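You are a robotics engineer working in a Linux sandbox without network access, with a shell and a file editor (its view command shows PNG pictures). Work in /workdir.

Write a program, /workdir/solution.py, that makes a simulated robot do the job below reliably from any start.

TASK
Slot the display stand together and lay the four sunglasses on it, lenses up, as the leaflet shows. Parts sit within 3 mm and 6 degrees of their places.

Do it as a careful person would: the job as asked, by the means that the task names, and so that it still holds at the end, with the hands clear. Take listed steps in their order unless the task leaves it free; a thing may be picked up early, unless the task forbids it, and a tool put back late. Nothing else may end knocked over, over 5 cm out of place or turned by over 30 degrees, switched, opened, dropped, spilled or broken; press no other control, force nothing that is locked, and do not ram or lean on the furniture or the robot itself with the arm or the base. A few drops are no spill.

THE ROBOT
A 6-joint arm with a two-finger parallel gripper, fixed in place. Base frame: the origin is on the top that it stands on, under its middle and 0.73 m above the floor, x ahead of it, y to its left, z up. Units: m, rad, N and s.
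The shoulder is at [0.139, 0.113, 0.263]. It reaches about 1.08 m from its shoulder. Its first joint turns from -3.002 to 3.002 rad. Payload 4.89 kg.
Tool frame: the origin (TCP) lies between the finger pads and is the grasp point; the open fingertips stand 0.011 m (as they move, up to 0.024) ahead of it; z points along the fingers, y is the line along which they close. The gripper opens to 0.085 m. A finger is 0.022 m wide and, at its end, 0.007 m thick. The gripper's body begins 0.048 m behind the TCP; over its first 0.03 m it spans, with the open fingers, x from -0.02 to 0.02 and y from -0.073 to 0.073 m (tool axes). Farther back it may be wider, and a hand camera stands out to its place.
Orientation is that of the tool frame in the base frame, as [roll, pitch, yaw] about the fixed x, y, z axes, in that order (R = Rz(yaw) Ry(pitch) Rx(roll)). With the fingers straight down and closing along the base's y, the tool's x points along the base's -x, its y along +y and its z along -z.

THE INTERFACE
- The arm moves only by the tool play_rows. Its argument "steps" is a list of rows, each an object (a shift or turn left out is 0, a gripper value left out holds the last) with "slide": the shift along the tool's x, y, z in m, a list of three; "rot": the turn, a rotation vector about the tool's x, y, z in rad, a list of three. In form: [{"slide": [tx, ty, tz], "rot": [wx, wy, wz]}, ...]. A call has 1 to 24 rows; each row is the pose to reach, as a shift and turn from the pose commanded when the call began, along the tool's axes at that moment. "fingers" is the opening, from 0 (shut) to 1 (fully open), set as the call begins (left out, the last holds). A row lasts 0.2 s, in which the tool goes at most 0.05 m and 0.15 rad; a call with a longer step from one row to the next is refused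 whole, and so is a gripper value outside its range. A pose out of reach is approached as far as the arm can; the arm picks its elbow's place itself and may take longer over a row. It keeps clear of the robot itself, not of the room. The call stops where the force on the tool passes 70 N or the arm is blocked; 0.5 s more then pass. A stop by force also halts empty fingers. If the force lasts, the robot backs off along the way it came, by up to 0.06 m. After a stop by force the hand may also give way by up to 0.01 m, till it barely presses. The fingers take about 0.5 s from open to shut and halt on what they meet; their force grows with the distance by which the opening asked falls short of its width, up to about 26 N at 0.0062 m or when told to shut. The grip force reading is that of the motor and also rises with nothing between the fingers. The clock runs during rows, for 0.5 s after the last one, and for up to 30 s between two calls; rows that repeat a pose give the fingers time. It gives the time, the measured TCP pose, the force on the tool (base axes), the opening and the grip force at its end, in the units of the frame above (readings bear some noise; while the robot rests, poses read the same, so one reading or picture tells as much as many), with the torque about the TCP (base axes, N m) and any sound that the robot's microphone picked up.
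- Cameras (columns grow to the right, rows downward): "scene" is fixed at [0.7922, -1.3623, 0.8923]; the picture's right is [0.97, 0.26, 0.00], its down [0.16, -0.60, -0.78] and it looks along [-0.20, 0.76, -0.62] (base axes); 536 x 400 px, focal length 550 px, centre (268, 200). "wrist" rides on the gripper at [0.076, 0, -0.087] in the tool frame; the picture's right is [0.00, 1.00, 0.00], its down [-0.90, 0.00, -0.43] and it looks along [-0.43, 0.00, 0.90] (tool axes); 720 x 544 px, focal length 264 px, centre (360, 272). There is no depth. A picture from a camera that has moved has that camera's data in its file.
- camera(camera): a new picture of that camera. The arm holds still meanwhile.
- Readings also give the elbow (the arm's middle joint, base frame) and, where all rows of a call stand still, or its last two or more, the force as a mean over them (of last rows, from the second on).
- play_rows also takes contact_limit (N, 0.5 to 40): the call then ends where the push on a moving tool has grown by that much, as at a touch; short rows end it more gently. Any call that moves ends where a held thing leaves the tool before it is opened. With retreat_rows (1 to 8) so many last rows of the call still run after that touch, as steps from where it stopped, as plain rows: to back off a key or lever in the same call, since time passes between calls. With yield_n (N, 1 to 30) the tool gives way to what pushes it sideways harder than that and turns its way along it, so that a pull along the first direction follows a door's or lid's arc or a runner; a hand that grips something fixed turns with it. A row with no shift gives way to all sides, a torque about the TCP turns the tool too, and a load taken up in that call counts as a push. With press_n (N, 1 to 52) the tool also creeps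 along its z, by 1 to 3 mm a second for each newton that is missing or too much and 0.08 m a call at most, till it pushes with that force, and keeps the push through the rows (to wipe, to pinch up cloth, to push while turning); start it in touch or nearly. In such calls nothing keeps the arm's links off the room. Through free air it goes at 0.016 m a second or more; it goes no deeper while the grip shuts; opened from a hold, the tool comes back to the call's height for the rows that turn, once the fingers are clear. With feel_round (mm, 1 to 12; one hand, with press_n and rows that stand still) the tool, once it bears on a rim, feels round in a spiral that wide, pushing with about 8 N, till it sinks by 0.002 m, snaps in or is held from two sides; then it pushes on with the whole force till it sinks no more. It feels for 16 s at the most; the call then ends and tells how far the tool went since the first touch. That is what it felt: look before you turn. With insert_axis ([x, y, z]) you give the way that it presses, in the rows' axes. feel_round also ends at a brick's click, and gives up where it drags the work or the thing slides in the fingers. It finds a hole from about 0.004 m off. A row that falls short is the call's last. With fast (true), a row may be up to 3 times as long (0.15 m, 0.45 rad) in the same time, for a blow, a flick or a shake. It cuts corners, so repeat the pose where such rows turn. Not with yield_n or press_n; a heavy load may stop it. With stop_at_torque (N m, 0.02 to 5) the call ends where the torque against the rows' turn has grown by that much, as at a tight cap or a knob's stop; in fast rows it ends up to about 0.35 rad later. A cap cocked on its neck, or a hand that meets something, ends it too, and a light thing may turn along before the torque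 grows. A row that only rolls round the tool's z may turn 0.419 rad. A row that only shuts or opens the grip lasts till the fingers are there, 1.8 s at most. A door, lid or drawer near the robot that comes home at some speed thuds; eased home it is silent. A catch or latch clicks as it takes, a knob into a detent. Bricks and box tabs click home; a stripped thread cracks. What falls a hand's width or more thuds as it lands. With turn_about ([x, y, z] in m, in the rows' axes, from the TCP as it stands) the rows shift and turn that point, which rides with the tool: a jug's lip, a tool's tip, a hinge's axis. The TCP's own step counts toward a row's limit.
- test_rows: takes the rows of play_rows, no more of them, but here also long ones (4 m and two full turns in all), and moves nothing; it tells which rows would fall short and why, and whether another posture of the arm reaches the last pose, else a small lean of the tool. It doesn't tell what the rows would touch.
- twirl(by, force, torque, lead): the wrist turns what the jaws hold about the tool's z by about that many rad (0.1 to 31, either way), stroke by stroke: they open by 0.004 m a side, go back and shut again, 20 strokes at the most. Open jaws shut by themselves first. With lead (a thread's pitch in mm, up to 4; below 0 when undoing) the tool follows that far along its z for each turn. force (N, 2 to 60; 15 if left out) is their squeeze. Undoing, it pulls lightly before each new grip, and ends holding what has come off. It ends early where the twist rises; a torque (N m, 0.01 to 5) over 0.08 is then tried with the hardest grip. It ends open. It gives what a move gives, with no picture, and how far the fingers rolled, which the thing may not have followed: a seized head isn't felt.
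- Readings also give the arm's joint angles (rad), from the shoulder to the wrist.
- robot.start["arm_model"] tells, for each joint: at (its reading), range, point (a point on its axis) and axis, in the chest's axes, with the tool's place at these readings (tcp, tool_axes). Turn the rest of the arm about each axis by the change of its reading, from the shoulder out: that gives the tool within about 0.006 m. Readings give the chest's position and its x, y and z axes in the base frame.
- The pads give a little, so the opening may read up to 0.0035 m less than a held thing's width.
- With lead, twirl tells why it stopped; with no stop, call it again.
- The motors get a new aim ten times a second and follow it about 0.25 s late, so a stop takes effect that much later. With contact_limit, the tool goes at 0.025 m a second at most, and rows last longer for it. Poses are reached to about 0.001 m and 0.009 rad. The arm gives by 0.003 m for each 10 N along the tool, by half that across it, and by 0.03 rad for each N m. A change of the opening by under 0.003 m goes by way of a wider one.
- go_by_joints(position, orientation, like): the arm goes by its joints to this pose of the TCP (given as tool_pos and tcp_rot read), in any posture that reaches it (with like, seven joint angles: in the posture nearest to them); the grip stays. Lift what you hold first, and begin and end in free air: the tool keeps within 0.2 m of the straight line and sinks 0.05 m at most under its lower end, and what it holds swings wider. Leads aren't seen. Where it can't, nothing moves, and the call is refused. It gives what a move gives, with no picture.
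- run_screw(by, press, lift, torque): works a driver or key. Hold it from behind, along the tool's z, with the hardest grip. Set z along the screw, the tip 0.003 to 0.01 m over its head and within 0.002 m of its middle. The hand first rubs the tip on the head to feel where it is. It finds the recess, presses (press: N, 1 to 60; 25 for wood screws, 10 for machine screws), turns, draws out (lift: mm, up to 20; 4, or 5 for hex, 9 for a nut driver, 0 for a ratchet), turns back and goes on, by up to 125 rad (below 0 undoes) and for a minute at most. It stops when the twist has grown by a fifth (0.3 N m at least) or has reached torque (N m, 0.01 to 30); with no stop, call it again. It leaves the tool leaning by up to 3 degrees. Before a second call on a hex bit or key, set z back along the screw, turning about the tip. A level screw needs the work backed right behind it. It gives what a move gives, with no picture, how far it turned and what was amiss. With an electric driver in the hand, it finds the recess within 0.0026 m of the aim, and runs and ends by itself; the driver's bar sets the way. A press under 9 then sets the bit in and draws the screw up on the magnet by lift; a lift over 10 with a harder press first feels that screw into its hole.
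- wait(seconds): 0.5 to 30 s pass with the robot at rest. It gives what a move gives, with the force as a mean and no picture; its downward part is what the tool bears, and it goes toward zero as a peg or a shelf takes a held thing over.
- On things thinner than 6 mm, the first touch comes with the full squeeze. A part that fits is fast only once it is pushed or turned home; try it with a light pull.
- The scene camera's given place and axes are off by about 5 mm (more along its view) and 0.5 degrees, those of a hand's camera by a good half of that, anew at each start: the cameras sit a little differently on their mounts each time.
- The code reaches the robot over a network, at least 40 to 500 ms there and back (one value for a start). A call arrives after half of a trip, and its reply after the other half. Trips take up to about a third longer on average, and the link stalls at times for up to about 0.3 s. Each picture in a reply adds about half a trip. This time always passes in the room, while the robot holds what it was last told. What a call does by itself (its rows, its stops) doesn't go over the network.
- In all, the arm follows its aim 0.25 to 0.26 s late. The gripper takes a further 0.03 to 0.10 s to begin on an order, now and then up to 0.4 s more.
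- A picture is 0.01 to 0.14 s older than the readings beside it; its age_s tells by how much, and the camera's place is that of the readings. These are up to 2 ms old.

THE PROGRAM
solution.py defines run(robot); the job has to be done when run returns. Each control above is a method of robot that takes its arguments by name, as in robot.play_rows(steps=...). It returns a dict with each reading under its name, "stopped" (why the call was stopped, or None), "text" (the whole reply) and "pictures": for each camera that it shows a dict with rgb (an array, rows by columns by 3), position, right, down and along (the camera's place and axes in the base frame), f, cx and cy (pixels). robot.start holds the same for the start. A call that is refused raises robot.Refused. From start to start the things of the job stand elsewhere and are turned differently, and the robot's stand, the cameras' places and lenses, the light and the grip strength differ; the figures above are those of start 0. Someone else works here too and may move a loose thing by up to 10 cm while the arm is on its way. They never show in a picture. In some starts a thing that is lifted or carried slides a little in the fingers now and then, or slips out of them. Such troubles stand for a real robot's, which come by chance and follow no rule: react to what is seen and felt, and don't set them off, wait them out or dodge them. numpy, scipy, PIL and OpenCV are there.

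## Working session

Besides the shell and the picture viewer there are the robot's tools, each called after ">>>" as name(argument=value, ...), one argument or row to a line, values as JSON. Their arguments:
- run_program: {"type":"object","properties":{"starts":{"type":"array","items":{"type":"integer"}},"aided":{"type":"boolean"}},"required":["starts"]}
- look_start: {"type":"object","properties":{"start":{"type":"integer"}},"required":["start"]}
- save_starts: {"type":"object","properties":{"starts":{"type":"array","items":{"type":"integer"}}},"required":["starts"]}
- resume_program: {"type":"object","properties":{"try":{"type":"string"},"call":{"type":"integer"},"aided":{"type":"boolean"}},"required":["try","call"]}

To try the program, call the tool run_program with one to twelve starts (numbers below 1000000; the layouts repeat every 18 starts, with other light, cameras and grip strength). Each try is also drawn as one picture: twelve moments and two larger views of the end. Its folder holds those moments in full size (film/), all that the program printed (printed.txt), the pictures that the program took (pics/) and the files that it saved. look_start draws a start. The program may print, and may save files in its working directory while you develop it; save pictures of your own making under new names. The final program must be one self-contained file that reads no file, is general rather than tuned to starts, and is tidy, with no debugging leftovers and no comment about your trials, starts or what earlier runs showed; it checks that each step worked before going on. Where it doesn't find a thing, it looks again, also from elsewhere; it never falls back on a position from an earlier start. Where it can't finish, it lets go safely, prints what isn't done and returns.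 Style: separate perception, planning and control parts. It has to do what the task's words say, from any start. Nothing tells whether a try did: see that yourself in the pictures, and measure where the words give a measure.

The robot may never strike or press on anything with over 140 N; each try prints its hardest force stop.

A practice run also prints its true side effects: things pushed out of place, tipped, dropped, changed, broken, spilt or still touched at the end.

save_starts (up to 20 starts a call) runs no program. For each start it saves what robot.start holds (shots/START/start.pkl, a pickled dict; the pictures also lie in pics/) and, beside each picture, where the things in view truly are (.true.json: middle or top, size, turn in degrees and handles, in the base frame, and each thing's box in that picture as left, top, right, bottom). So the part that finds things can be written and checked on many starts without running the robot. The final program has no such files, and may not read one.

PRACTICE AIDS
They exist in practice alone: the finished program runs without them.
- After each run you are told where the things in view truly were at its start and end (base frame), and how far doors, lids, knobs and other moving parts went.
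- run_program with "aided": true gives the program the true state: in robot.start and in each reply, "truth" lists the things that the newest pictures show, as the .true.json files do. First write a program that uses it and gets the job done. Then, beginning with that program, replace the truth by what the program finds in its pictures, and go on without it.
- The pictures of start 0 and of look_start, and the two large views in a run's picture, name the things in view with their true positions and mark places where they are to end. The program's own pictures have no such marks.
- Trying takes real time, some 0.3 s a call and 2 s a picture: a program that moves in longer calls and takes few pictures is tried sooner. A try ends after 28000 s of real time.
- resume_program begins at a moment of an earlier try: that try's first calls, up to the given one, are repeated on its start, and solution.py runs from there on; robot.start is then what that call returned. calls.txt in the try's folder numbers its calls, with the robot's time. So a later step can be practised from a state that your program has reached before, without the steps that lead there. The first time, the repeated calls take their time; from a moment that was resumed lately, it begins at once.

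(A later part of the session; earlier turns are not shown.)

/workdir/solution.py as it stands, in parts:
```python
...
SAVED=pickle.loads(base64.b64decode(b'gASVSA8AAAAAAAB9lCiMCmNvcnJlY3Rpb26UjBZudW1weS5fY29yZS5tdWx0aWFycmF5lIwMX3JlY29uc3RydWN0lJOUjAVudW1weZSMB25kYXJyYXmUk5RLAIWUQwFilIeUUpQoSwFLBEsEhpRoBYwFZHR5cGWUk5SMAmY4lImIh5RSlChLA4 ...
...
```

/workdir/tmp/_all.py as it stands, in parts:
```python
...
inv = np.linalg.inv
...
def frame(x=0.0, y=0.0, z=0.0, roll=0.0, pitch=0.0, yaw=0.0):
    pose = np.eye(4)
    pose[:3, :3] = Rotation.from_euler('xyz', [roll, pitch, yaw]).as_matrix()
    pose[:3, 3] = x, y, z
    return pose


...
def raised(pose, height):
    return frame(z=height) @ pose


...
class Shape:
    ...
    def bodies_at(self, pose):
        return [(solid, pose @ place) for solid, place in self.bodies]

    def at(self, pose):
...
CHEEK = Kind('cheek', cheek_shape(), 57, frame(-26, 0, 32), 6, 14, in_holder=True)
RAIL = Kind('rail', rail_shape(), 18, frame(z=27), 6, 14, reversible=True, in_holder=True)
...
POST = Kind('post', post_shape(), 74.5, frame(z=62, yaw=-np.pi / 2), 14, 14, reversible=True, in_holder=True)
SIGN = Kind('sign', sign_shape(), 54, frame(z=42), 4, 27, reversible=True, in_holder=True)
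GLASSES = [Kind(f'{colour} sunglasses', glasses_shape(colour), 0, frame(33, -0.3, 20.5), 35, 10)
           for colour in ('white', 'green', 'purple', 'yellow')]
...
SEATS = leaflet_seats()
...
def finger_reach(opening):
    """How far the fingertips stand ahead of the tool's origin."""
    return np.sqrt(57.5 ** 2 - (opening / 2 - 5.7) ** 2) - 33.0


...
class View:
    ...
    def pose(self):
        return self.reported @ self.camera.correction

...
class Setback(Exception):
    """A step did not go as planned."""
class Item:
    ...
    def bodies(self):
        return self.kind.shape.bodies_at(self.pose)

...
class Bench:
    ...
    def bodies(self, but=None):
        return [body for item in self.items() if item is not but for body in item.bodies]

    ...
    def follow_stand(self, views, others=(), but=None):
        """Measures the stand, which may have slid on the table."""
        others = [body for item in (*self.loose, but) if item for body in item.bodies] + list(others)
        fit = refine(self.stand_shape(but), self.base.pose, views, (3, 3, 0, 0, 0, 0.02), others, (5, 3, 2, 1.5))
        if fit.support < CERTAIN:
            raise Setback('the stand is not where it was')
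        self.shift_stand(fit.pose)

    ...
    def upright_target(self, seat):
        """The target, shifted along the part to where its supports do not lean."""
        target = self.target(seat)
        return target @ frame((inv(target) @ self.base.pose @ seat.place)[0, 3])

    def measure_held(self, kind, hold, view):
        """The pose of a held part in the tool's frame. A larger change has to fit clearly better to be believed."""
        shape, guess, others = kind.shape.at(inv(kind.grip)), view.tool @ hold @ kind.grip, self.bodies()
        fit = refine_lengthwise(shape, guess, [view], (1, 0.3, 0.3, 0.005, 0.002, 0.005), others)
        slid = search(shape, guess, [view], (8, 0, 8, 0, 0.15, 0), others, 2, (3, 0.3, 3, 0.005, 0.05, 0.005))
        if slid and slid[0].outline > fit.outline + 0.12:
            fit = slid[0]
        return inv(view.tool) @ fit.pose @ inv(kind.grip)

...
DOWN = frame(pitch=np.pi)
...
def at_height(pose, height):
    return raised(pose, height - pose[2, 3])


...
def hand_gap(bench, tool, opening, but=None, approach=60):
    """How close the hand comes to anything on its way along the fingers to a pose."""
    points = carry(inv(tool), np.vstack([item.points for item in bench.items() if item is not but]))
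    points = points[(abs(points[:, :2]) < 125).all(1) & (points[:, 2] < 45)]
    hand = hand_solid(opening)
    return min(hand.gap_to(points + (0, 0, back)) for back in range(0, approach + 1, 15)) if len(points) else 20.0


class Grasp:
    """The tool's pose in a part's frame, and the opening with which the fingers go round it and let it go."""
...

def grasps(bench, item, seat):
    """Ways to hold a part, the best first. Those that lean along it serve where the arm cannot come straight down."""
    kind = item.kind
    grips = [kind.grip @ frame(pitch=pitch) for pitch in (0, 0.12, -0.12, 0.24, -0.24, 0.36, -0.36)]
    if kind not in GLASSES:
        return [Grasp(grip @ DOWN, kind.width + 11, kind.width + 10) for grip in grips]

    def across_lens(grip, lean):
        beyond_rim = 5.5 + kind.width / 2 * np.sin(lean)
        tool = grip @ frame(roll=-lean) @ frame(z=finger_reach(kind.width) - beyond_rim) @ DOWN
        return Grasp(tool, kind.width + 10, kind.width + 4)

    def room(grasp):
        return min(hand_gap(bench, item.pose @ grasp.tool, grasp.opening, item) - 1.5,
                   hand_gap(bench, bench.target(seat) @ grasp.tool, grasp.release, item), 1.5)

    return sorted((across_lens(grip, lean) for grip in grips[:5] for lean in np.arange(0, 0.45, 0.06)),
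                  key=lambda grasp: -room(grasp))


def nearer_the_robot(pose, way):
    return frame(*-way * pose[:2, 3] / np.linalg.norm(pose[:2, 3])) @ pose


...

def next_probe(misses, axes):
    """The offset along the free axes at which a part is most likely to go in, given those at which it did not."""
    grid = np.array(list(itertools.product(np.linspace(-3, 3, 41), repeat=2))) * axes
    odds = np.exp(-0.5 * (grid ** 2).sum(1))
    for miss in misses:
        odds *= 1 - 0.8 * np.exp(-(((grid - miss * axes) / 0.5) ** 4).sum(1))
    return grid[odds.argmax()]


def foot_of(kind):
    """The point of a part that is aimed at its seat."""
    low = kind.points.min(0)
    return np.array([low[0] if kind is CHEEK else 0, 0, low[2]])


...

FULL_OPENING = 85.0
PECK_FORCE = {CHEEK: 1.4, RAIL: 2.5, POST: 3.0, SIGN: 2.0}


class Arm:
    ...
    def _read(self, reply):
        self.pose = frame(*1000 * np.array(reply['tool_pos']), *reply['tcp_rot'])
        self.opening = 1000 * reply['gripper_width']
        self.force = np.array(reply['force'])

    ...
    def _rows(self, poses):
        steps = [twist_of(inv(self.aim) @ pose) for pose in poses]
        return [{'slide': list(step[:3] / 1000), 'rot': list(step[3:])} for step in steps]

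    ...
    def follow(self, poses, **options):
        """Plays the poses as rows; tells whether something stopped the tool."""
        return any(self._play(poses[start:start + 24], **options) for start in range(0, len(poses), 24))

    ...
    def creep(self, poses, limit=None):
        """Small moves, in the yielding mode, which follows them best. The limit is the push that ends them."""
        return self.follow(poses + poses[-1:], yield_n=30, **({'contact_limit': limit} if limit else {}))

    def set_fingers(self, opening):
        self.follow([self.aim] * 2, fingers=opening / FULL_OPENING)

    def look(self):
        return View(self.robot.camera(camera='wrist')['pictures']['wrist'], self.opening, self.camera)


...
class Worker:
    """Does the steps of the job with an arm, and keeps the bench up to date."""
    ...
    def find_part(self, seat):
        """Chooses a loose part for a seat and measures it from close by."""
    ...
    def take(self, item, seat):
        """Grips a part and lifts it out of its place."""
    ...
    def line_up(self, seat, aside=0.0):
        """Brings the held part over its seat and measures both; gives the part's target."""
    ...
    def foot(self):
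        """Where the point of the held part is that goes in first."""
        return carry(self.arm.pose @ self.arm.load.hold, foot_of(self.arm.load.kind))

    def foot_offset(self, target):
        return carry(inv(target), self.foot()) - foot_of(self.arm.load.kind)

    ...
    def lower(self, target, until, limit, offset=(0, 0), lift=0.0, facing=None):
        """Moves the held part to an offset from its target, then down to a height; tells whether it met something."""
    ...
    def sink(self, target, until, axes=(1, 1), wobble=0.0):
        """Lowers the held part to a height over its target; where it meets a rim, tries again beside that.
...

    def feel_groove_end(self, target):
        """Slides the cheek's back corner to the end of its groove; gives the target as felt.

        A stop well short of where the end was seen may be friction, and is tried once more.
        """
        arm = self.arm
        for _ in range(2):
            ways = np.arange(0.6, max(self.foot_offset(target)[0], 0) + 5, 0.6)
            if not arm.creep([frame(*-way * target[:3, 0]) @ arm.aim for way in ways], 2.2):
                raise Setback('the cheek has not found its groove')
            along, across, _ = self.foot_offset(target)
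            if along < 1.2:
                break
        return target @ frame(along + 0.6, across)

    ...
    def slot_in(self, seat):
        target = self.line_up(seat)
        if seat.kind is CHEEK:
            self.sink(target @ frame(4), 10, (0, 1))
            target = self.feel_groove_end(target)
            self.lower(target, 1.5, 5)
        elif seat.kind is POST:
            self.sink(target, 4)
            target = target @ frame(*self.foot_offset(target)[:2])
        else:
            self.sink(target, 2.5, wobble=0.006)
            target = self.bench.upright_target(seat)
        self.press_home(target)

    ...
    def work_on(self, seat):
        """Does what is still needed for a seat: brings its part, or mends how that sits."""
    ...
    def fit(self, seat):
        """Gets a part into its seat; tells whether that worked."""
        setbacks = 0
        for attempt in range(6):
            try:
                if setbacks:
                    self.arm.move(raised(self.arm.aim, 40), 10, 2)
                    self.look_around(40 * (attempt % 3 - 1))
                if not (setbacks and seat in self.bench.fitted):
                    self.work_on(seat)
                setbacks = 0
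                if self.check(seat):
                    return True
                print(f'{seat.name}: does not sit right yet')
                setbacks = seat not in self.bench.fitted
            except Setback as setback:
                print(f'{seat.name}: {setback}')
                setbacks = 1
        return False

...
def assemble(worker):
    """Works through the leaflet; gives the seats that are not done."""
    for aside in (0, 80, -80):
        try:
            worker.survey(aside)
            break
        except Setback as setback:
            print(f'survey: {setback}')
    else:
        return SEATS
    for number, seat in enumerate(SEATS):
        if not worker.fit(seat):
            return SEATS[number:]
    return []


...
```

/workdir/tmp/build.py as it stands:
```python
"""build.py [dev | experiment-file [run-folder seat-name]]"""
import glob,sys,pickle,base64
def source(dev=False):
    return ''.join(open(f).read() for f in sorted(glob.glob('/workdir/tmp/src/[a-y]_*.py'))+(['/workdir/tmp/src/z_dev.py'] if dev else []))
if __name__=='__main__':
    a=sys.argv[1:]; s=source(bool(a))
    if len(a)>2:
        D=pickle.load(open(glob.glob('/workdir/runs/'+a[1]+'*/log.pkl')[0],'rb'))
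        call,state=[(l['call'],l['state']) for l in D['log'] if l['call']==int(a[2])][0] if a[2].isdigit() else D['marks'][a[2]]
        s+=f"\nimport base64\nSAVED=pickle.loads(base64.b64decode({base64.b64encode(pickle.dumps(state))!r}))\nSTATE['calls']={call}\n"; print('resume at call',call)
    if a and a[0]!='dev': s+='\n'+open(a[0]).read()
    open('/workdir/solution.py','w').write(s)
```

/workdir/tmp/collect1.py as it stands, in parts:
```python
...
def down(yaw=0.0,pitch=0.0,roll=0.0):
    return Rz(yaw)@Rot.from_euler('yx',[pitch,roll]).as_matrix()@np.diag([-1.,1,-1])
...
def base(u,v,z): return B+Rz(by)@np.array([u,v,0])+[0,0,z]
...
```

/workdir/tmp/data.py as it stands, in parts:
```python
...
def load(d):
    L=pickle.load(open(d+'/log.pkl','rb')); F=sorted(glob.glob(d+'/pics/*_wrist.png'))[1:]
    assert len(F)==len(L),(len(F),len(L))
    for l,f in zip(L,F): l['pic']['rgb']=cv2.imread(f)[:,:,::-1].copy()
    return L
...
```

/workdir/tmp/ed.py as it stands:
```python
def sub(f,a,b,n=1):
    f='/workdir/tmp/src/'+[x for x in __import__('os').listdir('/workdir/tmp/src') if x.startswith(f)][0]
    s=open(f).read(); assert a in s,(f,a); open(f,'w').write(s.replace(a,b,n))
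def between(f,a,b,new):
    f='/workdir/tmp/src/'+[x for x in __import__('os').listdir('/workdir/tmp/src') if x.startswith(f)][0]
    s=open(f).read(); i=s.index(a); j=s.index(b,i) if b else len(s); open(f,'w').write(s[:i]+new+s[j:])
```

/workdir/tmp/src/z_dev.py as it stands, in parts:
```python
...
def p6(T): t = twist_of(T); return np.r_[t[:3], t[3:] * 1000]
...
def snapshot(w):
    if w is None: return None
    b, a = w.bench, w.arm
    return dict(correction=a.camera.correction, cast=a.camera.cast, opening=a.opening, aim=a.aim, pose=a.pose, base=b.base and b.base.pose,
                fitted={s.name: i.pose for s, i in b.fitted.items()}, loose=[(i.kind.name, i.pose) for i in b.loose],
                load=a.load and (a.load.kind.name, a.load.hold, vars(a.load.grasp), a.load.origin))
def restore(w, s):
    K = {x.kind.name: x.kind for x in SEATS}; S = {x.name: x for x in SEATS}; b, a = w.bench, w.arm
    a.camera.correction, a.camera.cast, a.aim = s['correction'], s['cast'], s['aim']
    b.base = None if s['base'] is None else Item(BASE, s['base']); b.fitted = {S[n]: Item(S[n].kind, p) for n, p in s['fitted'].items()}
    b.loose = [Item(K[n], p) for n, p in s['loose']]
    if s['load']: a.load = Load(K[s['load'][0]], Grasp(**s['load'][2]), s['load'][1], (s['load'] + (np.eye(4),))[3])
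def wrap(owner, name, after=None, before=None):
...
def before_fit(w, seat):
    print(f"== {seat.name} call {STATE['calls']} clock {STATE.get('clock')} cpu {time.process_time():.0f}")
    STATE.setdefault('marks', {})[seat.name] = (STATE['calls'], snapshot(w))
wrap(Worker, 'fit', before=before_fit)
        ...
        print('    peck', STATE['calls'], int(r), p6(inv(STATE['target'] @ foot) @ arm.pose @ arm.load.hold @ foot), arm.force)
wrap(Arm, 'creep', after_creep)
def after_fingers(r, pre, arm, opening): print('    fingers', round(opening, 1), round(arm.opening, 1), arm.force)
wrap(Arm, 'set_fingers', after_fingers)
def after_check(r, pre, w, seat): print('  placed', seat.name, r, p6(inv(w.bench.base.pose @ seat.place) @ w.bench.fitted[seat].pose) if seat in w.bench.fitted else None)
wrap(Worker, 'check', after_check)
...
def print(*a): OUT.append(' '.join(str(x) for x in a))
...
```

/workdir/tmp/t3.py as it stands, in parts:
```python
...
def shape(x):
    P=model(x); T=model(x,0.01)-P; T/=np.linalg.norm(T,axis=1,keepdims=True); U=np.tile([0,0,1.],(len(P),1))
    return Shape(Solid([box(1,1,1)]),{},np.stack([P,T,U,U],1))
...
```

View /workdir/tmp/a.png

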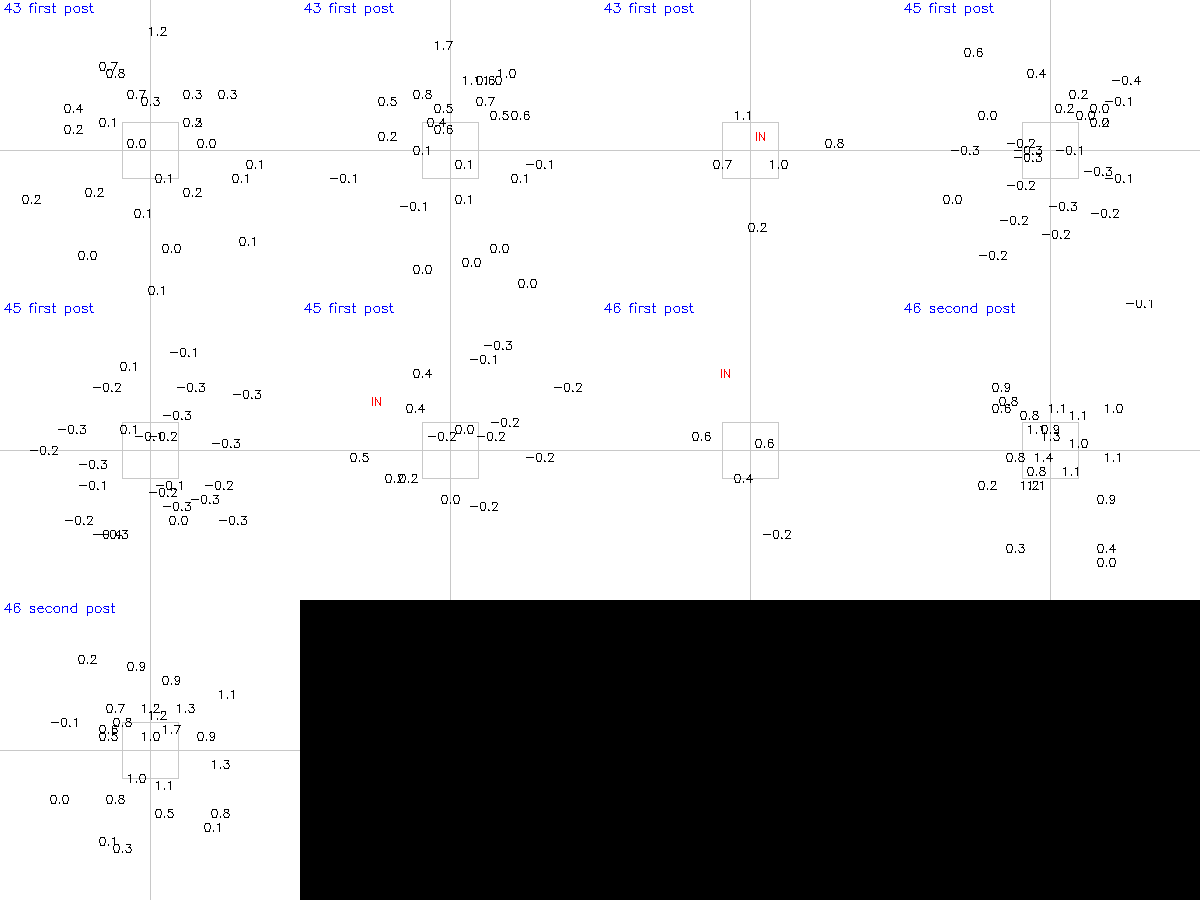

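```bash
cd /workdir/tmp; awk '/^== second post/,/^== sign/' ../runs/028_start46/trace.txt | cut -c1-110 | grep -v refine | head -80; grep -n "tool_pos\|tcp_rot" ../runs/030_start43/trace.txt | head; head -30 ../runs/030_start43/trace.txt | cut -c1-150
```

```text
== second post call 267 clock 579.9 cpu 53
    search 0.98,0.97*0.99/132 0.94,0.93*0.99/132 0.94,0.93*0.99/132 0.88,0.85*0.99/132 0.55,0.55*0.93/134 [ 0.
    length 0.94,0.93*0.99/132 [0.  0.3 0.  1.1 0.2 0.3]
    lean [ 0. -0.] 41.8 4.9
    fingers 0 14.0 [0.6 0.  0. ]
    length 0.94,0.85*0.52/109 [-0.3 -0.2 -0.2  2.3  0.2 -0.4]
    search 0.94,0.84*0.50/110 0.90,0.82*0.49/111 [ 1.1 -0.2 -1.8  2.3 31.3 -0.2]
    peck 282 1 [ 0.3 -0.3 12.9  0.8  2.3  2. ] [-0.2  0.9 -0.3]
    peck 284 1 [-0.1 -0.1 12.6  0.9  1.3  2. ] [ 1.4 -0.4 -1. ]
    peck 286 1 [-0.2  0.3 12.9  0.8  2.3  2. ] [-0.1 -0.2  0.6]
    peck 288 1 [ 0.9 -0.1 12.9  0.8  2.3  2. ] [ 0.5  1.  -0.4]
    peck 290 1 [ 0.1  0.6 12.9  0.8  2.3  2. ] [-0.1 -0.3 -0.8]
    peck 292 1 [-0.9 -0.5 13.8  0.9  1.3  2. ] [-0.1  0.1  0.3]
    peck 294 1 [-0.3 -0.5 12.8 -1.1  1.3  1.9] [-0.3 -0.2  0.4]
    peck 296 1 [-0.2 -0.5 12.9  0.8  2.3  2. ] [ 1.  -0.6  1.5]
    peck 298 1 [-0.2 -0.3 13.2  0.9  1.3  2. ] [-0.2 -1.3  0.1]
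    peck 300 1 [-0.5 -0.1 13.2  0.9  1.3  2. ] [-1.1  0.   0.1]
    peck 302 1 [ 0.9  0.6 13.   0.8  2.3  2. ] [ 1.2 -0.2  0.2]
    peck 304 1 [-0.5 -0.1 13.2 -1.1  1.3  1.9] [0.6 0.3 0.3]
    peck 306 1 [-0.7  0.6 13.4  0.9  1.3  2. ] [ 0.  -0.3  0.5]
    peck 308 1 [ 0.8 -1.4 13.6  0.8  2.3  2. ] [ 0.  -0.4  0.6]
    peck 310 1 [-0.5 -1.4 13.7  0.8  2.3  2. ] [-0.7 -0.2  0.1]
    peck 312 1 [ 0.8 -1.6 14.   0.8  2.3  2. ] [ 0.1 -0.1  0.1]
    peck 314 1 [ 0.8 -0.7 13.1  0.8  2.3  2. ] [0.3 1.1 0.5]
    peck 316 1 [ 0.   0.3 13.1 -1.2  2.3  1.9] [1.  0.6 0. ]
    peck 318 1 [-0.   0.2 12.7 -8.2  3.3  1.9] [-0.4  0.   0.2]
    peck 320 1 [-0.6  0.7 13.2 -6.2  2.3  2.9] [-0.7  0.4  0.4]
    peck 322 1 [-0.7  0.9 13.1 -6.2  2.3  2.9] [ 0.5 -0.1 -0.3]
    peck 324 1 [-0.3  0.5 13.2 -6.2  2.3  2.9] [0.8 0.3 0. ]
    peck 326 1 [ 0.4  0.5 12.9 -8.2  2.3  2.9] [1.5 1.4 0.5]
    peck 328 1 [  0.4   0.1  13.  -17.2   2.3   1.9] [-0.3 -0.5  0.2]
    peck 330 1 [ 1.2  2.1 14.1 -8.1  1.3  1.9] [-0.1 -1.  -0.4]
second post: the post does not go in
    search 0.72,0.71*0.69/354 0.68,0.65*0.53/354 0.61,0.58*0.49/354 0.56,0.52*0.43/354 0.43,0.38*0.37/354 [-99
    length 0.86,0.79*0.55/110 [-0.2 -0.  -0.1  0.4  0.1  0.4]
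    search 0.81,0.76*0.58/108 0.87,0.79*0.55/108 [ -0.2  -0.   -0.1   0.1 -21.3   0.4]
    peck 344 1 [-0.2 -0.4 13.  -1.1 -1.1  0.3] [-1.1  0.4  0.1]
    peck 346 1 [ 0.   0.2 13.  -1.1 -1.1  0.3] [ 0.2 -0.1 -0.3]
    peck 348 1 [ 0.8  0.2 13.1 -1.1 -1.1  0.3] [ 0.8 -0.9 -0.4]
    peck 350 1 [-0.6  0.2 13.5 -1.1 -1.1  0.3] [-0.3 -0.5  0.6]
    peck 352 1 [ 1.  -0.9 13.2 -1.1 -1.1  0.3] [-0.2  0.2  0.6]
    peck 354 1 [ 0.3  0.3 12.3 -2.1 -1.1  0.3] [ 0.2 -1.   0.1]
    peck 356 1 [ 0.2 -0.9 13.5 -1.1 -1.1  0.3] [ 0.5 -0.1  0.8]
    peck 358 1 [-0.6  0.3 13.4 -1.1 -1.1  0.3] [-0.1 -0.4  0.5]
    peck 360 1 [-0.4 -1.4 13.7 -1.1 -1.1  0.3] [0.3 1.  1.1]
    peck 362 1 [-0.6 -1.3 13.9 -1.1 -1.1  0.3] [0.2 0.2 0.4]
    peck 364 1 [-1.3 -0.7 14.  -1.1 -1.1  0.3] [-0.1  0.1 -0.1]
    peck 366 1 [ 0.   0.6 12.8 -1.1 -1.1  0.3] [-0.3  1.1 -0.2]
    peck 368 1 [-1.3  0.4 14.1 -1.1 -1.1  0.3] [-0.2 -0.3  0.2]
    peck 370 1 [-0.5  0.6 13.3 -1.1 -1.1  0.3] [-0.7 -0.4  0.9]
    peck 372 1 [-0.5 -0.7 13.2 -1.1 -1.1  0.3] [ 0.5  0.6 -0.4]
    peck 374 1 [ 0.5  0.6 12.7 -2.1 -1.1  0.3] [ 0.8 -1.8 -0.1]
    peck 376 1 [ 0.2 -0.5 12.9 -1.1 -1.1  0.3] [ 0.4 -0.4  1.4]
    peck 378 1 [-0.4  0.4 13.2 -1.1 -1.1  0.3] [-0.7 -0.1  0.5]
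    peck 380 1 [ 0.1  0.5 12.8 -2.1 -1.1  0.3] [-0.4 -0.1  0.1]
    peck 382 1 [ 0.3  1.  13.1 -2.1 -1.1  0.3] [-0.3 -0.6 -0.2]
    peck 384 1 [-0.9  1.3 13.8 -1.1 -1.1  0.3] [-0.1  0.3  1.6]
    peck 386 1 [ 0.9 -1.1 13.9 -1.1 -1.1  0.3] [-0.2  0.6 -0.6]
    peck 388 1 [ 1.  -0.2 12.7 -1.1 -1.1  0.3] [-0.3  0.5  0.5]
    peck 390 1 [ 1.1  0.8 12.9 -1.1 -1.1  0.3] [-0.5  0.6  0.6]
    peck 392 1 [-0.2  1.2 13.1 -2.1 -1.1  0.3] [ 0.5 -0.4  0.6]
second post: the post does not go in
    search 0.76,0.74*0.67/354 0.63,0.60*0.52/354 0.57,0.53*0.41/354 0.55,0.52*0.37/354 0.45,0.42*0.39/354 [-99
    length 0.87,0.79*0.54/109 [ 0.3 -0.  -0.2 -0.4 -0.1  0.3]
    search 0.90,0.82*0.54/108 0.81,0.75*0.54/109 [ 1.8 -0.  -2.  -0.3  6.5  0.2]
    peck 406 1 [-0.4 -0.4 12.6  0.9 -0.8 -2.5] [-0.2  0.   0.3]
    peck 408 0 [ 0.3  0.4  4.6  0.9 -0.8 -2.5] [-0.2  0.  -0.1]
    peck 409 1 [ 0.3 -0.2 -1.2  0.9 -0.8 -2.5] [-0.1  0.6  0.9]
    fingers 24 23.8 [-0.3 -0.3  0.3]
    search 0.92,0.85*0.79/136 0.45,0.40*0.72/183 [ 0.3 -0.8 -8.6  2.8  0.5 -2.9]
  placed second post True [ 0.3  0.1  0.  -1.7  0.4 -1.2]
== sign call 414 clock 844.3 cpu 64
12:tool_pos: [0.3151, -0.3665, 0.1516]
13:tcp_rot: [-3.138, -0.005, 1.612]
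    search 0.98,0.97*0.98/132 0.97,0.97*0.98/132 0.91,0.88*0.98/132 0.79,0.77*0.93/134 0.60,0.58*0.93/134 [ 0.3  0.2  0.   8.9  0.2 -0.9]
    length 0.98,0.97*0.98/132 [ 0.3  0.2  0.   7.7  0.2 -1.3]
    lean [ 0. -0.] 34.5 4.5
    fingers 0 14.0 [-0.1 -0.2 -0.3]
    length 0.91,0.88*0.75/111 [ 0.7 -0.  -0.1 -0.3 -0.1  0.1]
    search 0.81,0.78*0.85/120 0.80,0.77*0.85/120 [ -3.3  -0.  -10.7  -0.5 -56.3  -0.1]
    refine 0.95,0.93*0.85/1182 [-0.1  0.2 -0.   0.   0.   0.7]
    refine 0.95,0.93*0.98/316 [ 0.5 -0.   0.   0.   0.   1.2]
off (0, 0) 2
    peck 257 1 [ 0.7 -0.2 13.4  2.6  3.9 -5.4] [0.1 0.5 1.1]
clock: 587.5
tool_pos: [0.3151, -0.3665, 0.1516]
tcp_rot: [-3.138, -0.005, 1.612]
force: [-0.4, 0.3, 2.2]
ft_torque: [0.17, 0.02, 0.0]
gripper_width: 0.014
grasp_force: 35.6
joint angles: [-1.267, 0.148, 0.0, 2.253, 2.396, 1.573, 0.262]
elbow: [0.0854, -0.058, 0.6858]
joints allow a turn about the tool's z of: [2.793, -3.316]
chest position: [-0.0001, 0.0001, 0.2631]
chest axes: [[1.0, 0.0, 0.0], [0.0, 1.0, 0.0], [0.0, 0.0, 1.0]]
   r 1.2 [ 1.   0.  13.2] [-0.4  0.3  2.2] [-0.3  0.6 -0.7  2.5  4.7  3.5]
   r 2.0 [ 1.3 -0.7 13.4] [ 0.2 -0.2  2.6] [-0.4  0.5 -0.8 -0.7 -0.3  2.5]
   r 2.8 [ 1.2 -0.7  9.8] [-1.  -0.6 -0.3] [-0.3  0.8 -0.   2.5 -0.3  2.5]
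off (-1, -1) 2
    peck 263 1 [-1.6 -1.7 14.   2.6  3.9 -4.4] [ 0.4  0.1 -0.4]
   r 1.2 [-1.2 -1.3 14. ] [-0.2  0.5  0. ] [ 0.1  0.1 -0.   2.5  1.7  2.7]
   r 2.0 [-0.2 -1.9 13.9] [1.5 0.4 2.1] [-0.2  0.5 -0.6 -2.7 -0.3  2.7]
   r 2.8 [-0.9 -1.8 13.3] [0.5 0.3 0.4] [-0.4  0.2 -0.1  0.5  1.7  2.7]
```

```bash
cd /workdir/tmp; cat e7.py; cat ../runs/029_start43/trace.txt | cut -c1-130 | tail -70
```

```text
import re
def experiment(robot):
    w = Worker(robot); arm = w.arm
    arm.move(looking_down(560, -250, 330), opening=20, settle=True)
    def test(poses):
        steps = [twist_of(inv(arm.aim) @ p) for p in poses]
        return robot.r.test_rows(steps=[{'slide': list(s[:3] / 1000), 'rot': list(s[3:])} for s in steps])['text']
    first = True
    for az in (-0.3, -1.0):
      for lean in (0, 0.3):
        for yaw in (0, -1.57, -3.0, 1.57):
            row = []
            for z in (30, 60, 90, 120, 160, 200, 250, 300, 350):
                def at(r): return frame(yaw=az) @ frame(r, 0, z, pitch=lean) @ frame(yaw=yaw - (az if abs(yaw) > 2 else 0)) @ DOWN
                t = test([frame(560, -250, 330, yaw=yaw / 2) @ DOWN, at(480), at(150)])
                if first: print(t); first = False
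                m = re.search(r'row 3[^;]*?: ([^;]*); short by ([\d.]+) m', t)
                row.append((150 + round(1000 * float(m.group(2)))) if m else t[-120:])
            print(az, lean, yaw, row)
    print(robot.start['arm_model'])
    search 0.97,0.96*0.98/132 0.96,0.95*0.98/132 0.94,0.92*0.98/132 0.77,0.75*0.93/134 0.59,0.51*0.97/132 [ 0.5  0.2  0.   6.7  0.
    length 0.98,0.97*0.98/132 [ 0.5  0.2  0.   6.6  0.1 -0.6]
    lean [ 0. -0.] 34.4 4.5
    fingers 0 14.1 [-0.5  0.1  0.4]
    length 0.92,0.90*0.76/112 [ 0.1 -0.  -0.1 -0.6 -0.4 -0.1]
    search 0.88,0.85*0.80/111 0.78,0.76*0.85/122 [ 2.5 -0.   0.3 -0.5 17.   0.1]
    refine 0.96,0.95*0.84/1183 [ 0.   0.3 -0.   0.   0.   0.5]
    refine 0.99,0.97*0.94/314 [ 0.5 -0.   0.   0.   0.   1.3]
off (0, 0)
    peck 257 1 [ 1.2 -0.1 13.4  1.2 -1.   2.5] [-0.6 -0.2 -0.1]
off (0, 1)
    peck 260 0 [ 0.1  0.9  7.2  1.2 -1.   2.5] [ 0.2  0.1 -0.3]
off (0, 2)
    peck 263 1 [ 0.3  2.8 14.2  6.2 -1.   2.5] [ 0.1 -0.1  1.4]
off (1, 1)
    peck 266 0 [ 0.9  0.8  6.6  6.2 -1.   2.5] [-0.7  0.1  0.2]
off (-1, 1)
    peck 269 1 [-1.3 -0.9 14.3 -0.8  2.1  0.5] [-0.4  0.1  1.7]
off (0, -1)
    peck 272 1 [-0.3 -0.4 13.2  2.2  2.1  0.5] [-0.8  0.4  0.9]
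off (1.5, 0)
    peck 275 1 [ 1.2 -0.4 13.4  2.2  2.1  0.5] [-0.2  0.1  1.7]
off (-1.5, 0)
    peck 278 1 [-2.1 -0.3 14.2  2.2  4.1  0.5] [0.2 0.  0.7]
off (0, 0)
    peck 281 1 [ 0.   0.2 12.8  6.2  2.1  0.5] [1.2 0.  0.3]
off (0, 1)
    peck 284 0 [0.2 0.7 7.5 6.2 4.1 0.5] [-0.5 -0.1  0.2]
off (0, 3)
    peck 287 1 [ 0.3  2.8 14.1  6.2  2.1  0.5] [0.6 0.8 0.3]
    length 0.92,0.90*0.77/114 [-0.   0.1 -0.1 -1.7 -0.4 -0.3]
    search 0.87,0.82*0.86/120 0.83,0.80*0.87/117 [ -4.4   0.   -9.8  -0.9 -68.9  -0.2]
end calls 289 clock 645.4 cpu 4
```

```bash
cd /workdir/tmp; cat > e9.py <<'E'
def experiment(robot):
    w = Worker(robot); restore(w, SAVED); arm = w.arm
    seat = [s for s in SEATS if s.name == 'first post'][0]
    w.take(w.find_part(seat), seat)
    target = w.line_up(seat); facing = arm.aim
    for n, (off, force, amp) in enumerate([((0,0),3,.05),((-1,0),3,.05),((1.8,1),3,.05),((0.5,2.3),3,.05),((-0.8,-0.5),3,.05),((-1,0),6,.05),((1.8,1),6,.05),((0.5,2.3),6,.05),((-0.8,-0.5),6,.05),((0.5,-1.5),6,.05),((-1,0),2,.05),((0.5,2.3),2,.05)]):
        print('off', off, force, amp)
        if w.lower(target, 7, 1.5, off, 0, facing):
            middle = arm.aim
            for r in range(3):
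                middle = at_height(middle, arm.aim[2, 3])
                rows = [middle @ frame(yaw=amp * s) for s in (1, 1, -1, -1, 1, 1, -1, -1, 0, 0)]
                reply = robot.play_rows(steps=arm._rows(rows), press_n=force); arm._read(reply)
                arm.aim = at_height(middle, arm.pose[2, 3] - 0.3 * max(arm.force[2], 0))
                print('   r', r, w.foot_offset(target), arm.force, np.array(reply['ft_torque']) * 100, p6(inv(arm.aim) @ arm.pose))
                if w.foot_offset(target)[2] < 10.5: break
        arm.creep([raised(arm.aim, h) for h in np.arange(1, 17 - w.foot_offset(target)[2] + 1, 1.5)])
    v = arm.look(); w.bench.measure_held(POST, arm.load.hold, v); w.bench.follow_stand([v], POST.shape.bodies_at(v.tool @ arm.load.hold))
E
python3 build.py e9.py 028_start43 "first post"
```

```text
resume at call 241
```

>>> resume_program(
  try="028_start43",
  call=241,
  aided=true,
)

```text
start 43: the program ran to its end; ended at 711 s after 75 calls; force stops 0; side effects: stand post0 is still touched; picture: runs/031_start43/film.png
truly, at the start (base frame, m): stand base middle [0.45, -0.432, 0.009], turned 93.0 degrees; stepped cheek middle [0.353, -0.134, 0.057], turned 95.0 degrees; forked post middle [0.525, -0.112, 0.075], turned 95.0 degrees; stepped cheek middle [0.35, -0.098, 0.057], turned 95.0 degrees; forked post middle [0.52, -0.056, 0.075], turned 95.0 degrees; mirror sign middle [0.365, -0.059, 0.054], turned -175.0 degrees; front rail middle [0.51, -0.756, 0.018], turned -177.0 degrees; shelf board middle [0.527, -0.655, 0.015], turned 179.0 degrees; white sunglasses middle [0.522, -0.201, 0.013], turned -178.0 degrees; front rail middle [0.338, -0.764, 0.018], turned -177.0 degrees; shelf board middle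 [0.341, -0.652, 0.015], turned 179.0 degrees; green sunglasses middle [0.314, -0.282, 0.013], turned 179.0 degrees; front rail middle [0.508, -0.72, 0.018], turned -177.0 degrees; shelf board middle [0.528, -0.575, 0.015], turned 179.0 degrees; purple sunglasses middle [0.526, -0.287, 0.013], turned 176.0 degrees; front rail middle [0.337, -0.728, 0.018], turned -177.0 degrees
truly, at the end (base frame, m): stand base middle [0.45, -0.432, 0.009], turned 93.0 degrees; stepped cheek middle [0.457, -0.381, 0.057], turned 93.0 degrees; forked post middle [0.314, -0.364, 0.094], turned 93.0 degrees; stepped cheek middle [0.462, -0.481, 0.057], turned 93.0 degrees; forked post middle [0.52, -0.056, 0.075], turned 95.0 degrees; mirror sign middle [0.365, -0.059, 0.054], turned -175.0 degrees; front rail middle [0.517, -0.429, 0.06], turned 93.0 degrees; shelf board middle [0.362, -0.435, 0.107], turned 93.0 degrees; white sunglasses middle [0.522, -0.201, 0.013], turned -178.0 degrees; front rail middle [0.391, -0.435, 0.104], turned 93.0 degrees; shelf board middle [0.425, -0.433, 0.085], turned 93.0 degrees; green sunglasses middle [0.314, -0.282, 0.013], turned 179.0 degrees; front rail middle [0.58, -0.426, 0.038], turned 93.0 degrees; shelf board middle [0.551, -0.427, 0.041], turned 93.0 degrees; purple sunglasses middle [0.526, -0.287, 0.013], turned 176.0 degrees; front rail middle [0.454, -0.432, 0.082], turned 93.0 degrees
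off (-0.8, -0.5) 3 0.05
off (-1, 0) 6 0.05
off (1.8, 1) 6 0.05
off (0.5, 2.3) 6 0.05
off (-0.8, -0.5) 6 0.05
off (0.5, -1.5) 6 0.05
off (-1, 0) 2 0.05
off (0.5, 2.3) 2 0.05
end calls 316 clock 710.6 cpu 4
```

```bash
cd /workdir/tmp; cut -c1-130 ../runs/031_start43/trace.txt | tail -62
```

```text
    search 0.98,0.97*0.98/132 0.97,0.97*0.98/132 0.91,0.88*0.98/132 0.79,0.77*0.93/134 0.60,0.58*0.93/134 [ 0.3  0.2  0.   8.9  0.
    length 0.98,0.97*0.98/132 [ 0.3  0.2  0.   7.7  0.2 -1.3]
    lean [ 0. -0.] 34.5 4.5
    fingers 0 14.0 [-0.1 -0.1 -0.3]
    length 0.89,0.87*0.75/112 [ 0.2 -0.  -0.1  0.3 -0.3  0. ]
    search 0.82,0.78*0.83/120 0.86,0.82*0.75/110 [ -4.5  -0.   -9.4  -0.1 -62.5   0. ]
    refine 0.96,0.95*0.85/1184 [-0.1  0.2 -0.   0.   0.   0.7]
    refine 0.98,0.95*0.98/318 [ 0.6  0.  -0.   0.   0.   1.4]
off (0, 0) 3 0.05
    peck 257 1 [-0.3 -0.1 13.3  0.4  3.3  2.3] [-0.4 -0.2 -0.3]
   r 0 [-0.   0.8  9.1] [ 1.  -0.2  0.3] [  3. -10.   0.] [ 0.2  0.2 -0.1  1.8  5.2 -2.5]
off (-1, 0) 3 0.05
    peck 261 1 [-0.6 -1.2 13.9 -2.6  3.3  4.3] [-0.4 -0.6  0.6]
   r 0 [-0.3 -1.8 13.9] [0.7 0.3 3.1] [-7. -4. -1.] [-0.5 -0.  -0.9 -0.2 -4.2 -6. ]
   r 1 [-0.3 -2.1 13.9] [ 0.3 -0.9  3.2] [ 3. -5. -4.] [-0.8 -0.  -1.  -0.2 -4.2 -3. ]
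   r 2 [-0.3 -2.2 13.9] [-0.5  0.1  3.4] [ 1.  0. -3.] [-0.6 -0.1 -1.  -1.4 -6.2 -4. ]
off (1.8, 1) 3 0.05
    peck 267 1 [ 1.2  1.3 13.1 -1.6  3.3 -1.7] [-0.5  0.4 -0.2]
   r 0 [0.6 1.  9.2] [-0.3 -0.7  0.5] [-4. 14. -1.] [-0.4 -0.5 -0.1  3.8 -1.4  1.8]
off (0.5, 2.3) 3 0.05
    peck 271 1 [ 1.1  2.1 13.3 -0.6  0.3 -1.7] [ 0.1  0.  -0.4]
   r 0 [0.5 1.1 8.2] [-0.4 -0.2 -0.3] [ 5. -3.  1.] [-0.8  0.   0.   2.4 -2.6 -3.2]
off (-0.8, -0.5) 3 0.05
    peck 275 1 [ 0.4 -0.1 13.6  0.4 -2.8 -2.7] [0.3 0.  0.6]
   r 0 [ 0.8  0.5 13. ] [-0.2  1.1  2.9] [15.  2.  1.] [ 0.1  0.4 -0.9 -4.1  4.2  3.6]
   r 1 [ 0.7  0.5 12.8] [ 0.   1.  -0.9] [12.  0.  1.] [ 0.3  0.4 -0.  -4.1  2.2  3.6]
   r 2 [0.1 0.4 9.3] [ 0.3  0.3 -0.1] [ 5. -5. -1.] [ 0.5 -0.  -0.  -2.1  0.2  1.5]
off (-1, 0) 6 0.05
    peck 281 1 [-0.6 -0.3 13.5  0.4 -1.8  0.3] [0.7 0.7 0.4]
   r 0 [-0.2  0.2  8.7] [0.5 0.5 0.4] [ -2. -11.  -3.] [-0.   0.5 -0.1 -2.3  3.2 -2.9]
off (1.8, 1) 6 0.05
    peck 285 1 [ 1.7  0.5 13.9  2.4  1.3  3.3] [-0.5 -0.1  1. ]
   r 0 [ 1.8  0.2 14. ] [-1.3  1.6  8.2] [15.  2.  0.] [-0.6 -0.1 -2.5 -0.8  2.8 -4.3]
   r 1 [ 2.   0.1 14. ] [-0.5  0.8  7.8] [15.  2. -2.] [-0.6 -0.2 -2.3 -3.   1.8 -8.3]
   r 2 [ 2.  -0.2 14. ] [-0.7  0.   8. ] [ 1. -2.  3.] [-1.  -0.2 -2.4 -3.   2.8 -3.3]
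off (0.5, 2.3) 6 0.05
    peck 291 1 [ 1.2  1.1 13.8  0.4 -1.8  4.3] [-0.1  0.  -0.2]
   r 0 [0.9 0.5 6.7] [-0.7 -1.  -0.1] [-21.   4.   0.] [-0.4 -0.2  0.  -1.1 -2.  -5.6]
off (-0.8, -0.5) 6 0.05
    peck 295 1 [-0.1  0.  13.5  5.4 -1.8 -1.7] [-0.5  0.5 -1. ]
   r 0 [-0.   0.3  8. ] [0.4 0.3 0.4] [  2. -10.  -1.] [ 0.1  0.6 -0.1 -0.3  6.2 -2.3]
off (0.5, -1.5) 6 0.05
    peck 299 1 [ 1.1 -2.  14.  -1.6 -0.8  2.3] [ 0.2 -0.4  0.9]
   r 0 [ 1.2 -2.7 13.7] [0.3 1.5 4.6] [ 9. -1.  0.] [-0.8  0.4 -1.4 -1.5 -1.4 -1.5]
   r 1 [ 1.3 -2.7 13.7] [0.5 0.  4.9] [-8. -1. -1.] [-0.4  0.3 -1.5 -2.5 -4.4 -6.5]
   r 2 [ 1.  -2.8 13.7] [0.6 1.9 5.2] [ 5. -1. -1.] [-0.6  0.5 -1.6  0.6 -3.4 -6.4]
off (-1, 0) 2 0.05
    peck 305 1 [-1.1 -0.4 14.  -3.6  1.3 -2.7] [-0.6  0.3 -0.2]
   r 0 [-0.1  0.2 12.9] [0.2 0.6 2. ] [ 1. -3.  2.] [-0.1  0.5 -0.6 -3.   1.  -4.5]
   r 1 [-0.5  0.1 13. ] [2.  0.5 2.8] [ 11. -12.  -1.] [-0.5  0.1 -0.8 -3.   3.   1.5]
   r 2 [-0.6  0.2 13. ] [1.1 1.1 2.7] [  4. -11.  -3.] [ 0.1  0.3 -0.8 -1.  -1.  -0.5]
off (0.5, 2.3) 2 0.05
    peck 311 1 [ 0.4  2.3 13.9 -3.6  1.3  2.3] [-0.9  0.1  1. ]
   r 0 [ 0.3  2.8 13.9] [-0.4  0.   1.1] [ 0.  3. -1.] [ 0.4 -0.2 -0.3 -0.8 -2.  -6.4]
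   r 1 [ 0.3  2.7 13.8] [-0.2  0.3  2.8] [5. 2. 0.] [-0.4 -0.1 -0.8  0.2  3.   0.5]
   r 2 [ 0.6  1.7 13.4] [ 1.5 -1.2  3.5] [-8. -4.  1.] [-0.2 -0.3 -1.  -3.  -6.  -1.5]
    length 0.93,0.91*0.74/113 [-0.1  0.  -0.1 -0.5  0.2 -0.6]
    search 0.79,0.76*0.83/112 0.80,0.76*0.83/119 [ -2.7   0.  -11.1  -0.3 -41.8  -0.3]
    refine 0.95,0.94*0.83/1144 [-0.1  0.1 -0.   0.   0.  -1.3]
end calls 316 clock 710.6 cpu 4
```

```bash
cd /workdir/tmp
cat > p2.py <<'E'
from ed import *
# --- post twist
sub('e','''    def set_fingers(self, opening):''','''    def press(self, poses, force):
        """Plays the poses while pushing along the fingers."""
        self.follow(poses, press_n=force)
        self.aim = at_height(self.aim, self.pose[2, 3] - GIVE * max(self.force[2], 0))

    def set_fingers(self, opening):''')
sub('e','''FULL_OPENING = 85.0
PECK_FORCE = {CHEEK: 1.4, RAIL: 2.5, POST: 3.0, SIGN: 2.0}''','''FULL_OPENING = 85.0
GIVE = 0.3
PECK_FORCE = {CHEEK: 1.4, RAIL: 2.5, SIGN: 2.0}''')
sub('e','''    def feel_groove_end(self, target):''','''    def twist_in(self, target):
        """Sets a post on its hole and twists it to and fro, which lets its bevelled foot slide in."""
        arm, facing, misses = self.arm, self.arm.aim, []
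        while len(misses) < 12:
            if not self.lower(target, 8, 1.5, next_probe(misses, (1, 1), 1.1), 1.5 * bool(misses), facing):
                return
            touch = self.foot()[2]
            for _ in range(3):
                before = self.foot()[2]
                arm.press([arm.aim @ frame(yaw=0.05 * side) for side in (1, 1, -1, -1, 1, 1, -1, -1, 0, 0)], 4)
                if self.foot()[2] < touch - 2.5 or self.foot_offset(target)[2] < 9:
                    return
                if self.foot()[2] > max(before, touch - 0.4) - 0.15:
                    break
            misses.append(self.foot_offset(target)[:2])
        raise Setback('the post does not go in')

    def feel_groove_end(self, target):''')
sub('e','''            self.sink(target, 4)
            target = target @ frame(*self.foot_offset(target)[:2])
        else:
            self.sink(target, 2.5, wobble=0.006)
            target = self.bench.upright_target(seat)
''','''            self.twist_in(target)
            target = target @ frame(*self.foot_offset(target)[:2])
            self.lower(target, 2, 5)
        else:
            self.sink(target, 2.5, wobble=0.006)
            target = self.bench.upright_target(seat)
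''')
between('d','def next_probe','def foot_of','''def next_probe(misses, axes, window=0.5):
    """The offset along the free axes at which a part is most likely to go in, given those at which it did not."""
    grid = np.array(list(itertools.product(np.linspace(-6, 6, 41), repeat=2))) * axes
    odds = np.exp(-(grid ** 2).sum(1) / 8)
    for miss in misses:
        odds *= 1 - 0.8 * np.exp(-((grid - miss * axes / window) ** 4).sum(1))
    return window * grid[odds.argmax()]


''')
# --- hold measured in the tool's frame
sub('c','''        shape, guess, others = kind.shape.at(inv(kind.grip)), view.tool @ hold @ kind.grip, self.bodies()
''','''        shape, guess, others = kind.shape.at(hold), view.tool, self.bodies()
''')
sub('c','return inv(view.tool) @ fit.pose @ inv(kind.grip)','return inv(view.tool) @ fit.pose @ hold')
sub('c','''        """The target, shifted along the part to where its supports do not lean."""
        target = self.target(seat)
        return target @ frame((inv(target) @ self.base.pose @ seat.place)[0, 3])''','''        """The target, shifted to where its supports do not lean. Cheeks lean only sideways, posts either way."""
        target = self.target(seat)
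        along, across = (inv(target) @ self.base.pose @ seat.place)[:2, 3]
        return target @ frame(along, across * (seat.kind is SIGN))''')
between('d','def grasps(','def nearer_the_robot','''def grasps(bench, item, seat):
    """Ways to hold a part, the best first. Those that lean along it serve where the arm cannot come straight down."""
    kind = item.kind
    pitches = 0, 0.12, -0.12, 0.24, -0.24, 0.36, -0.36
    if kind not in GLASSES:
        return [Grasp(kind.grip @ frame(pitch=pitch) @ DOWN, kind.width + 11, kind.width + 10) for pitch in pitches]

    def across_lens(side, pitch, lean):
        beyond_rim = 5.5 + kind.width / 2 * np.sin(lean)
        grip = frame(*kind.grip[:3, 3] * (side, 1, 1)) @ frame(pitch=pitch) @ frame(roll=-lean)
        tool = grip @ frame(z=finger_reach(kind.width) - beyond_rim, yaw=np.pi * (side < 0)) @ DOWN
        return Grasp(tool, kind.width + 10, kind.width + 4)

    def room(grasp):
        return min(hand_gap(bench, item.pose @ grasp.tool, grasp.opening, item) - 1.5,
                   hand_gap(bench, bench.target(seat) @ grasp.tool, grasp.release, item), 1.5)

    ways = [across_lens(side, pitch, lean) for pitch in pitches[:5] for side in (1, -1) for lean in np.arange(0, 0.45, 0.06)]
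    rooms = [room(grasp) for grasp in ways]
    return [ways[k] for k in np.argsort(np.negative(rooms), kind='stable') if rooms[k] > -2.5]


''')
sub('f','''            return SEATS[number:]
    return []''','''            return SEATS[number:]
    return [seat for seat in SEATS if seat.kind in (SIGN, *GLASSES) and not worker.fit(seat)]''')
sub('e','''                if not (setbacks and seat in self.bench.fitted):
                    self.work_on(seat)''','''                if not ((setbacks or not attempt) and seat in self.bench.fitted):
                    self.work_on(seat)''')
sub('z','''wrap(Arm, 'creep', after_creep)''','''wrap(Arm, 'creep', after_creep)
def after_press(r, pre, arm, poses, force):
    if arm.load: foot = frame(*foot_of(arm.load.kind)); print('    twist', STATE['calls'], p6(inv(STATE['target'] @ foot) @ arm.pose @ arm.load.hold @ foot), arm.force)
wrap(Arm, 'press', after_press)''')
sub('z',"STATE.setdefault('marks', {})[seat.name] = (STATE['calls'], snapshot(w))","STATE.setdefault('marks', {}).setdefault(seat.name, (STATE['calls'], snapshot(w)))")
E
python3 p2.py; cat plan.py; python3 build.py dev
```

```text
from env import *
B=pickle.load(open('benches.pkl','rb'))
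for lay in sorted(B):
    b=Bench(); b.base=Item(BASE,B[lay][0]); b.loose=[Item(KINDS[n],p) for n,p in B[lay][1]]; line=f'{lay:2d}'
    for seat in SEATS:
        k=seat.kind; it=min([i for i in b.loose if i.kind is k],key=lambda i:distance(i.pose,b.target(seat))); it.pose=turned_for_wrist(it)
        if k is BOARD:
            line+=' ['+' '.join(f'{hand_gap(b,it.pose@frame(yaw=y)@k.grip@DOWN,o,it):.0f}' for y in (0,np.pi) for o in (64,58))+']'
        elif k in GLASSES:
            g=grasps(b,it,seat)[0]; line+=f' {hand_gap(b,it.pose@g.tool,g.opening,it):.0f}/{hand_gap(b,b.target(seat)@g.tool,g.release,it):.0f}'
        else:
            g=grasps(b,it,seat)[0]; x=hand_gap(b,it.pose@g.tool,g.opening,it)
            if x<2: line+=f' {k.name}{x:.0f}'
        b.loose.remove(it); b.fitted[seat]=Item(k,b.target(seat))
    print(line,flush=True)
```

```bash
cd /workdir; ls shots | tr '\n' ' '; python3 - <<'E'
import pickle,glob,numpy as np
for f in sorted(glob.glob('shots/*/start.pkl'))[:7]:
    s=pickle.load(open(f,'rb')); m=s['arm_model']
    print(f, s['tool_pos'], s['joint angles'], str(m)[:170])
print(s['arm_model'])
E
```

```text
0 1 10 11 12 13 14 15 16 17 2 3 4 5 6 7 8 9 shots/0/start.pkl [0.609, -0.2195, 0.3249] [-0.609, 0.236, 0.0, 1.618, 1.854, 1.571, -0.607] {'at': [-0.60877, 0.23597, 0.0, 1.61722, 1.85319, 1.5708, -0.60825], 'range': [[-2.96706, 2.96706], [-1.65806, 1.95477], [0.0, 0.0], [0.03491, 2.86234], [-1.15192, 4.7647
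shots/1/start.pkl [0.1105, -0.5048, 0.318] [-1.738, 0.044, 0.0, 1.859, 1.902, 1.571, -1.738] {'at': [-1.73835, 0.04328, 0.0, 1.85912, 1.90258, 1.5708, -1.738], 'range': [[-2.96706, 2.96706], [-1.65806, 1.95477], [0.0, 0.0], [0.03491, 2.86234], [-1.15192, 4.76475]
shots/10/start.pkl [0.1371, -0.5426, 0.2444] [-1.677, 0.213, 0.0, 1.871, 2.082, 1.571, -1.676] {'at': [-1.67656, 0.21258, 0.0, 1.87012, 2.0827, 1.57062, -1.67569], 'range': [[-2.96706, 2.96706], [-1.65806, 1.95477], [0.0, 0.0], [0.03491, 2.86234], [-1.15192, 4.7647
shots/11/start.pkl [0.5106, -0.0027, 0.2948] [-0.307, -0.073, 0.0, 2.037, 1.963, 1.571, -0.307] {'at': [-0.30805, -0.07278, 0.0, 2.03645, 1.96384, 1.5708, -0.3077], 'range': [[-2.96706, 2.96706], [-1.65806, 1.95477], [0.0, 0.0], [0.03491, 2.86234], [-1.15192, 4.7647
shots/12/start.pkl [0.3144, -0.3467, 0.3319] [-1.255, -0.161, 0.0, 2.012, 1.852, 1.571, -1.255] {'at': [-1.25454, -0.1604, 0.0, 2.01202, 1.85145, 1.5708, -1.25419], 'range': [[-2.96706, 2.96706], [-1.65806, 1.95477], [0.0, 0.0], [0.03491, 2.86234], [-1.15192, 4.7647
shots/13/start.pkl [0.2354, -0.378, 0.3453] [-1.463, -0.206, 0.0, 2.012, 1.808, 1.571, -1.463] {'at': [-1.46346, -0.20577, 0.0, 2.01289, 1.80729, 1.5708, -1.46293], 'range': [[-2.96706, 2.96706], [-1.65806, 1.95477], [0.0, 0.0], [0.03491, 2.86234], [-1.15192, 4.764
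shots/14/start.pkl [0.5877, -0.1542, 0.2647] [-0.531, 0.194, 0.0, 1.836, 2.03, 1.571, -0.531] {'at': [-0.53023, 0.19356, 0.0, 1.83574, 2.02929, 1.5708, -0.52988], 'range': [[-2.96706, 2.96706], [-1.65806, 1.95477], [0.0, 0.0], [0.03491, 2.86234], [-1.15192, 4.7647
{'at': [-0.53023, 0.19356, 0.0, 1.83574, 2.02929, 1.5708, -0.52988], 'range': [[-2.96706, 2.96706], [-1.65806, 1.95477], [0.0, 0.0], [0.03491, 2.86234], [-1.15192, 4.76475], [-2.96706, 2.96706], [-3.05433, 3.05433]], 'point': [[0.06, 0.0, 0.0], [0.1298, 0.119, 0.0], [0.1298, 0.119, 0.0], [0.134, -0.0353, 0.4171], [0.4373, -0.2131, 0.2436], [0.5015, -0.1035, 0.2436], [0.5878, -0.1541, 0.1436]], 'axis': [[0.0, 0.0, 1.0], [0.5058, 0.8627, 0.0], [0.0, 0.0, 0.0], [0.5058, 0.8627, 0.0], [-0.5058, -0.8627, 0.0], [-0.8627, 0.5058, 0.0], [0.0, 0.0, -1.0]], 'slides': [False, False, False, False, False, False, False], 'tcp': [0.5878, -0.1541, 0.0016], 'tool_axes': [[-1.0, 0.0004, 0.0], [0.0004, 1.0, 0.0], [0.0, 0.0, -1.0]]}
```

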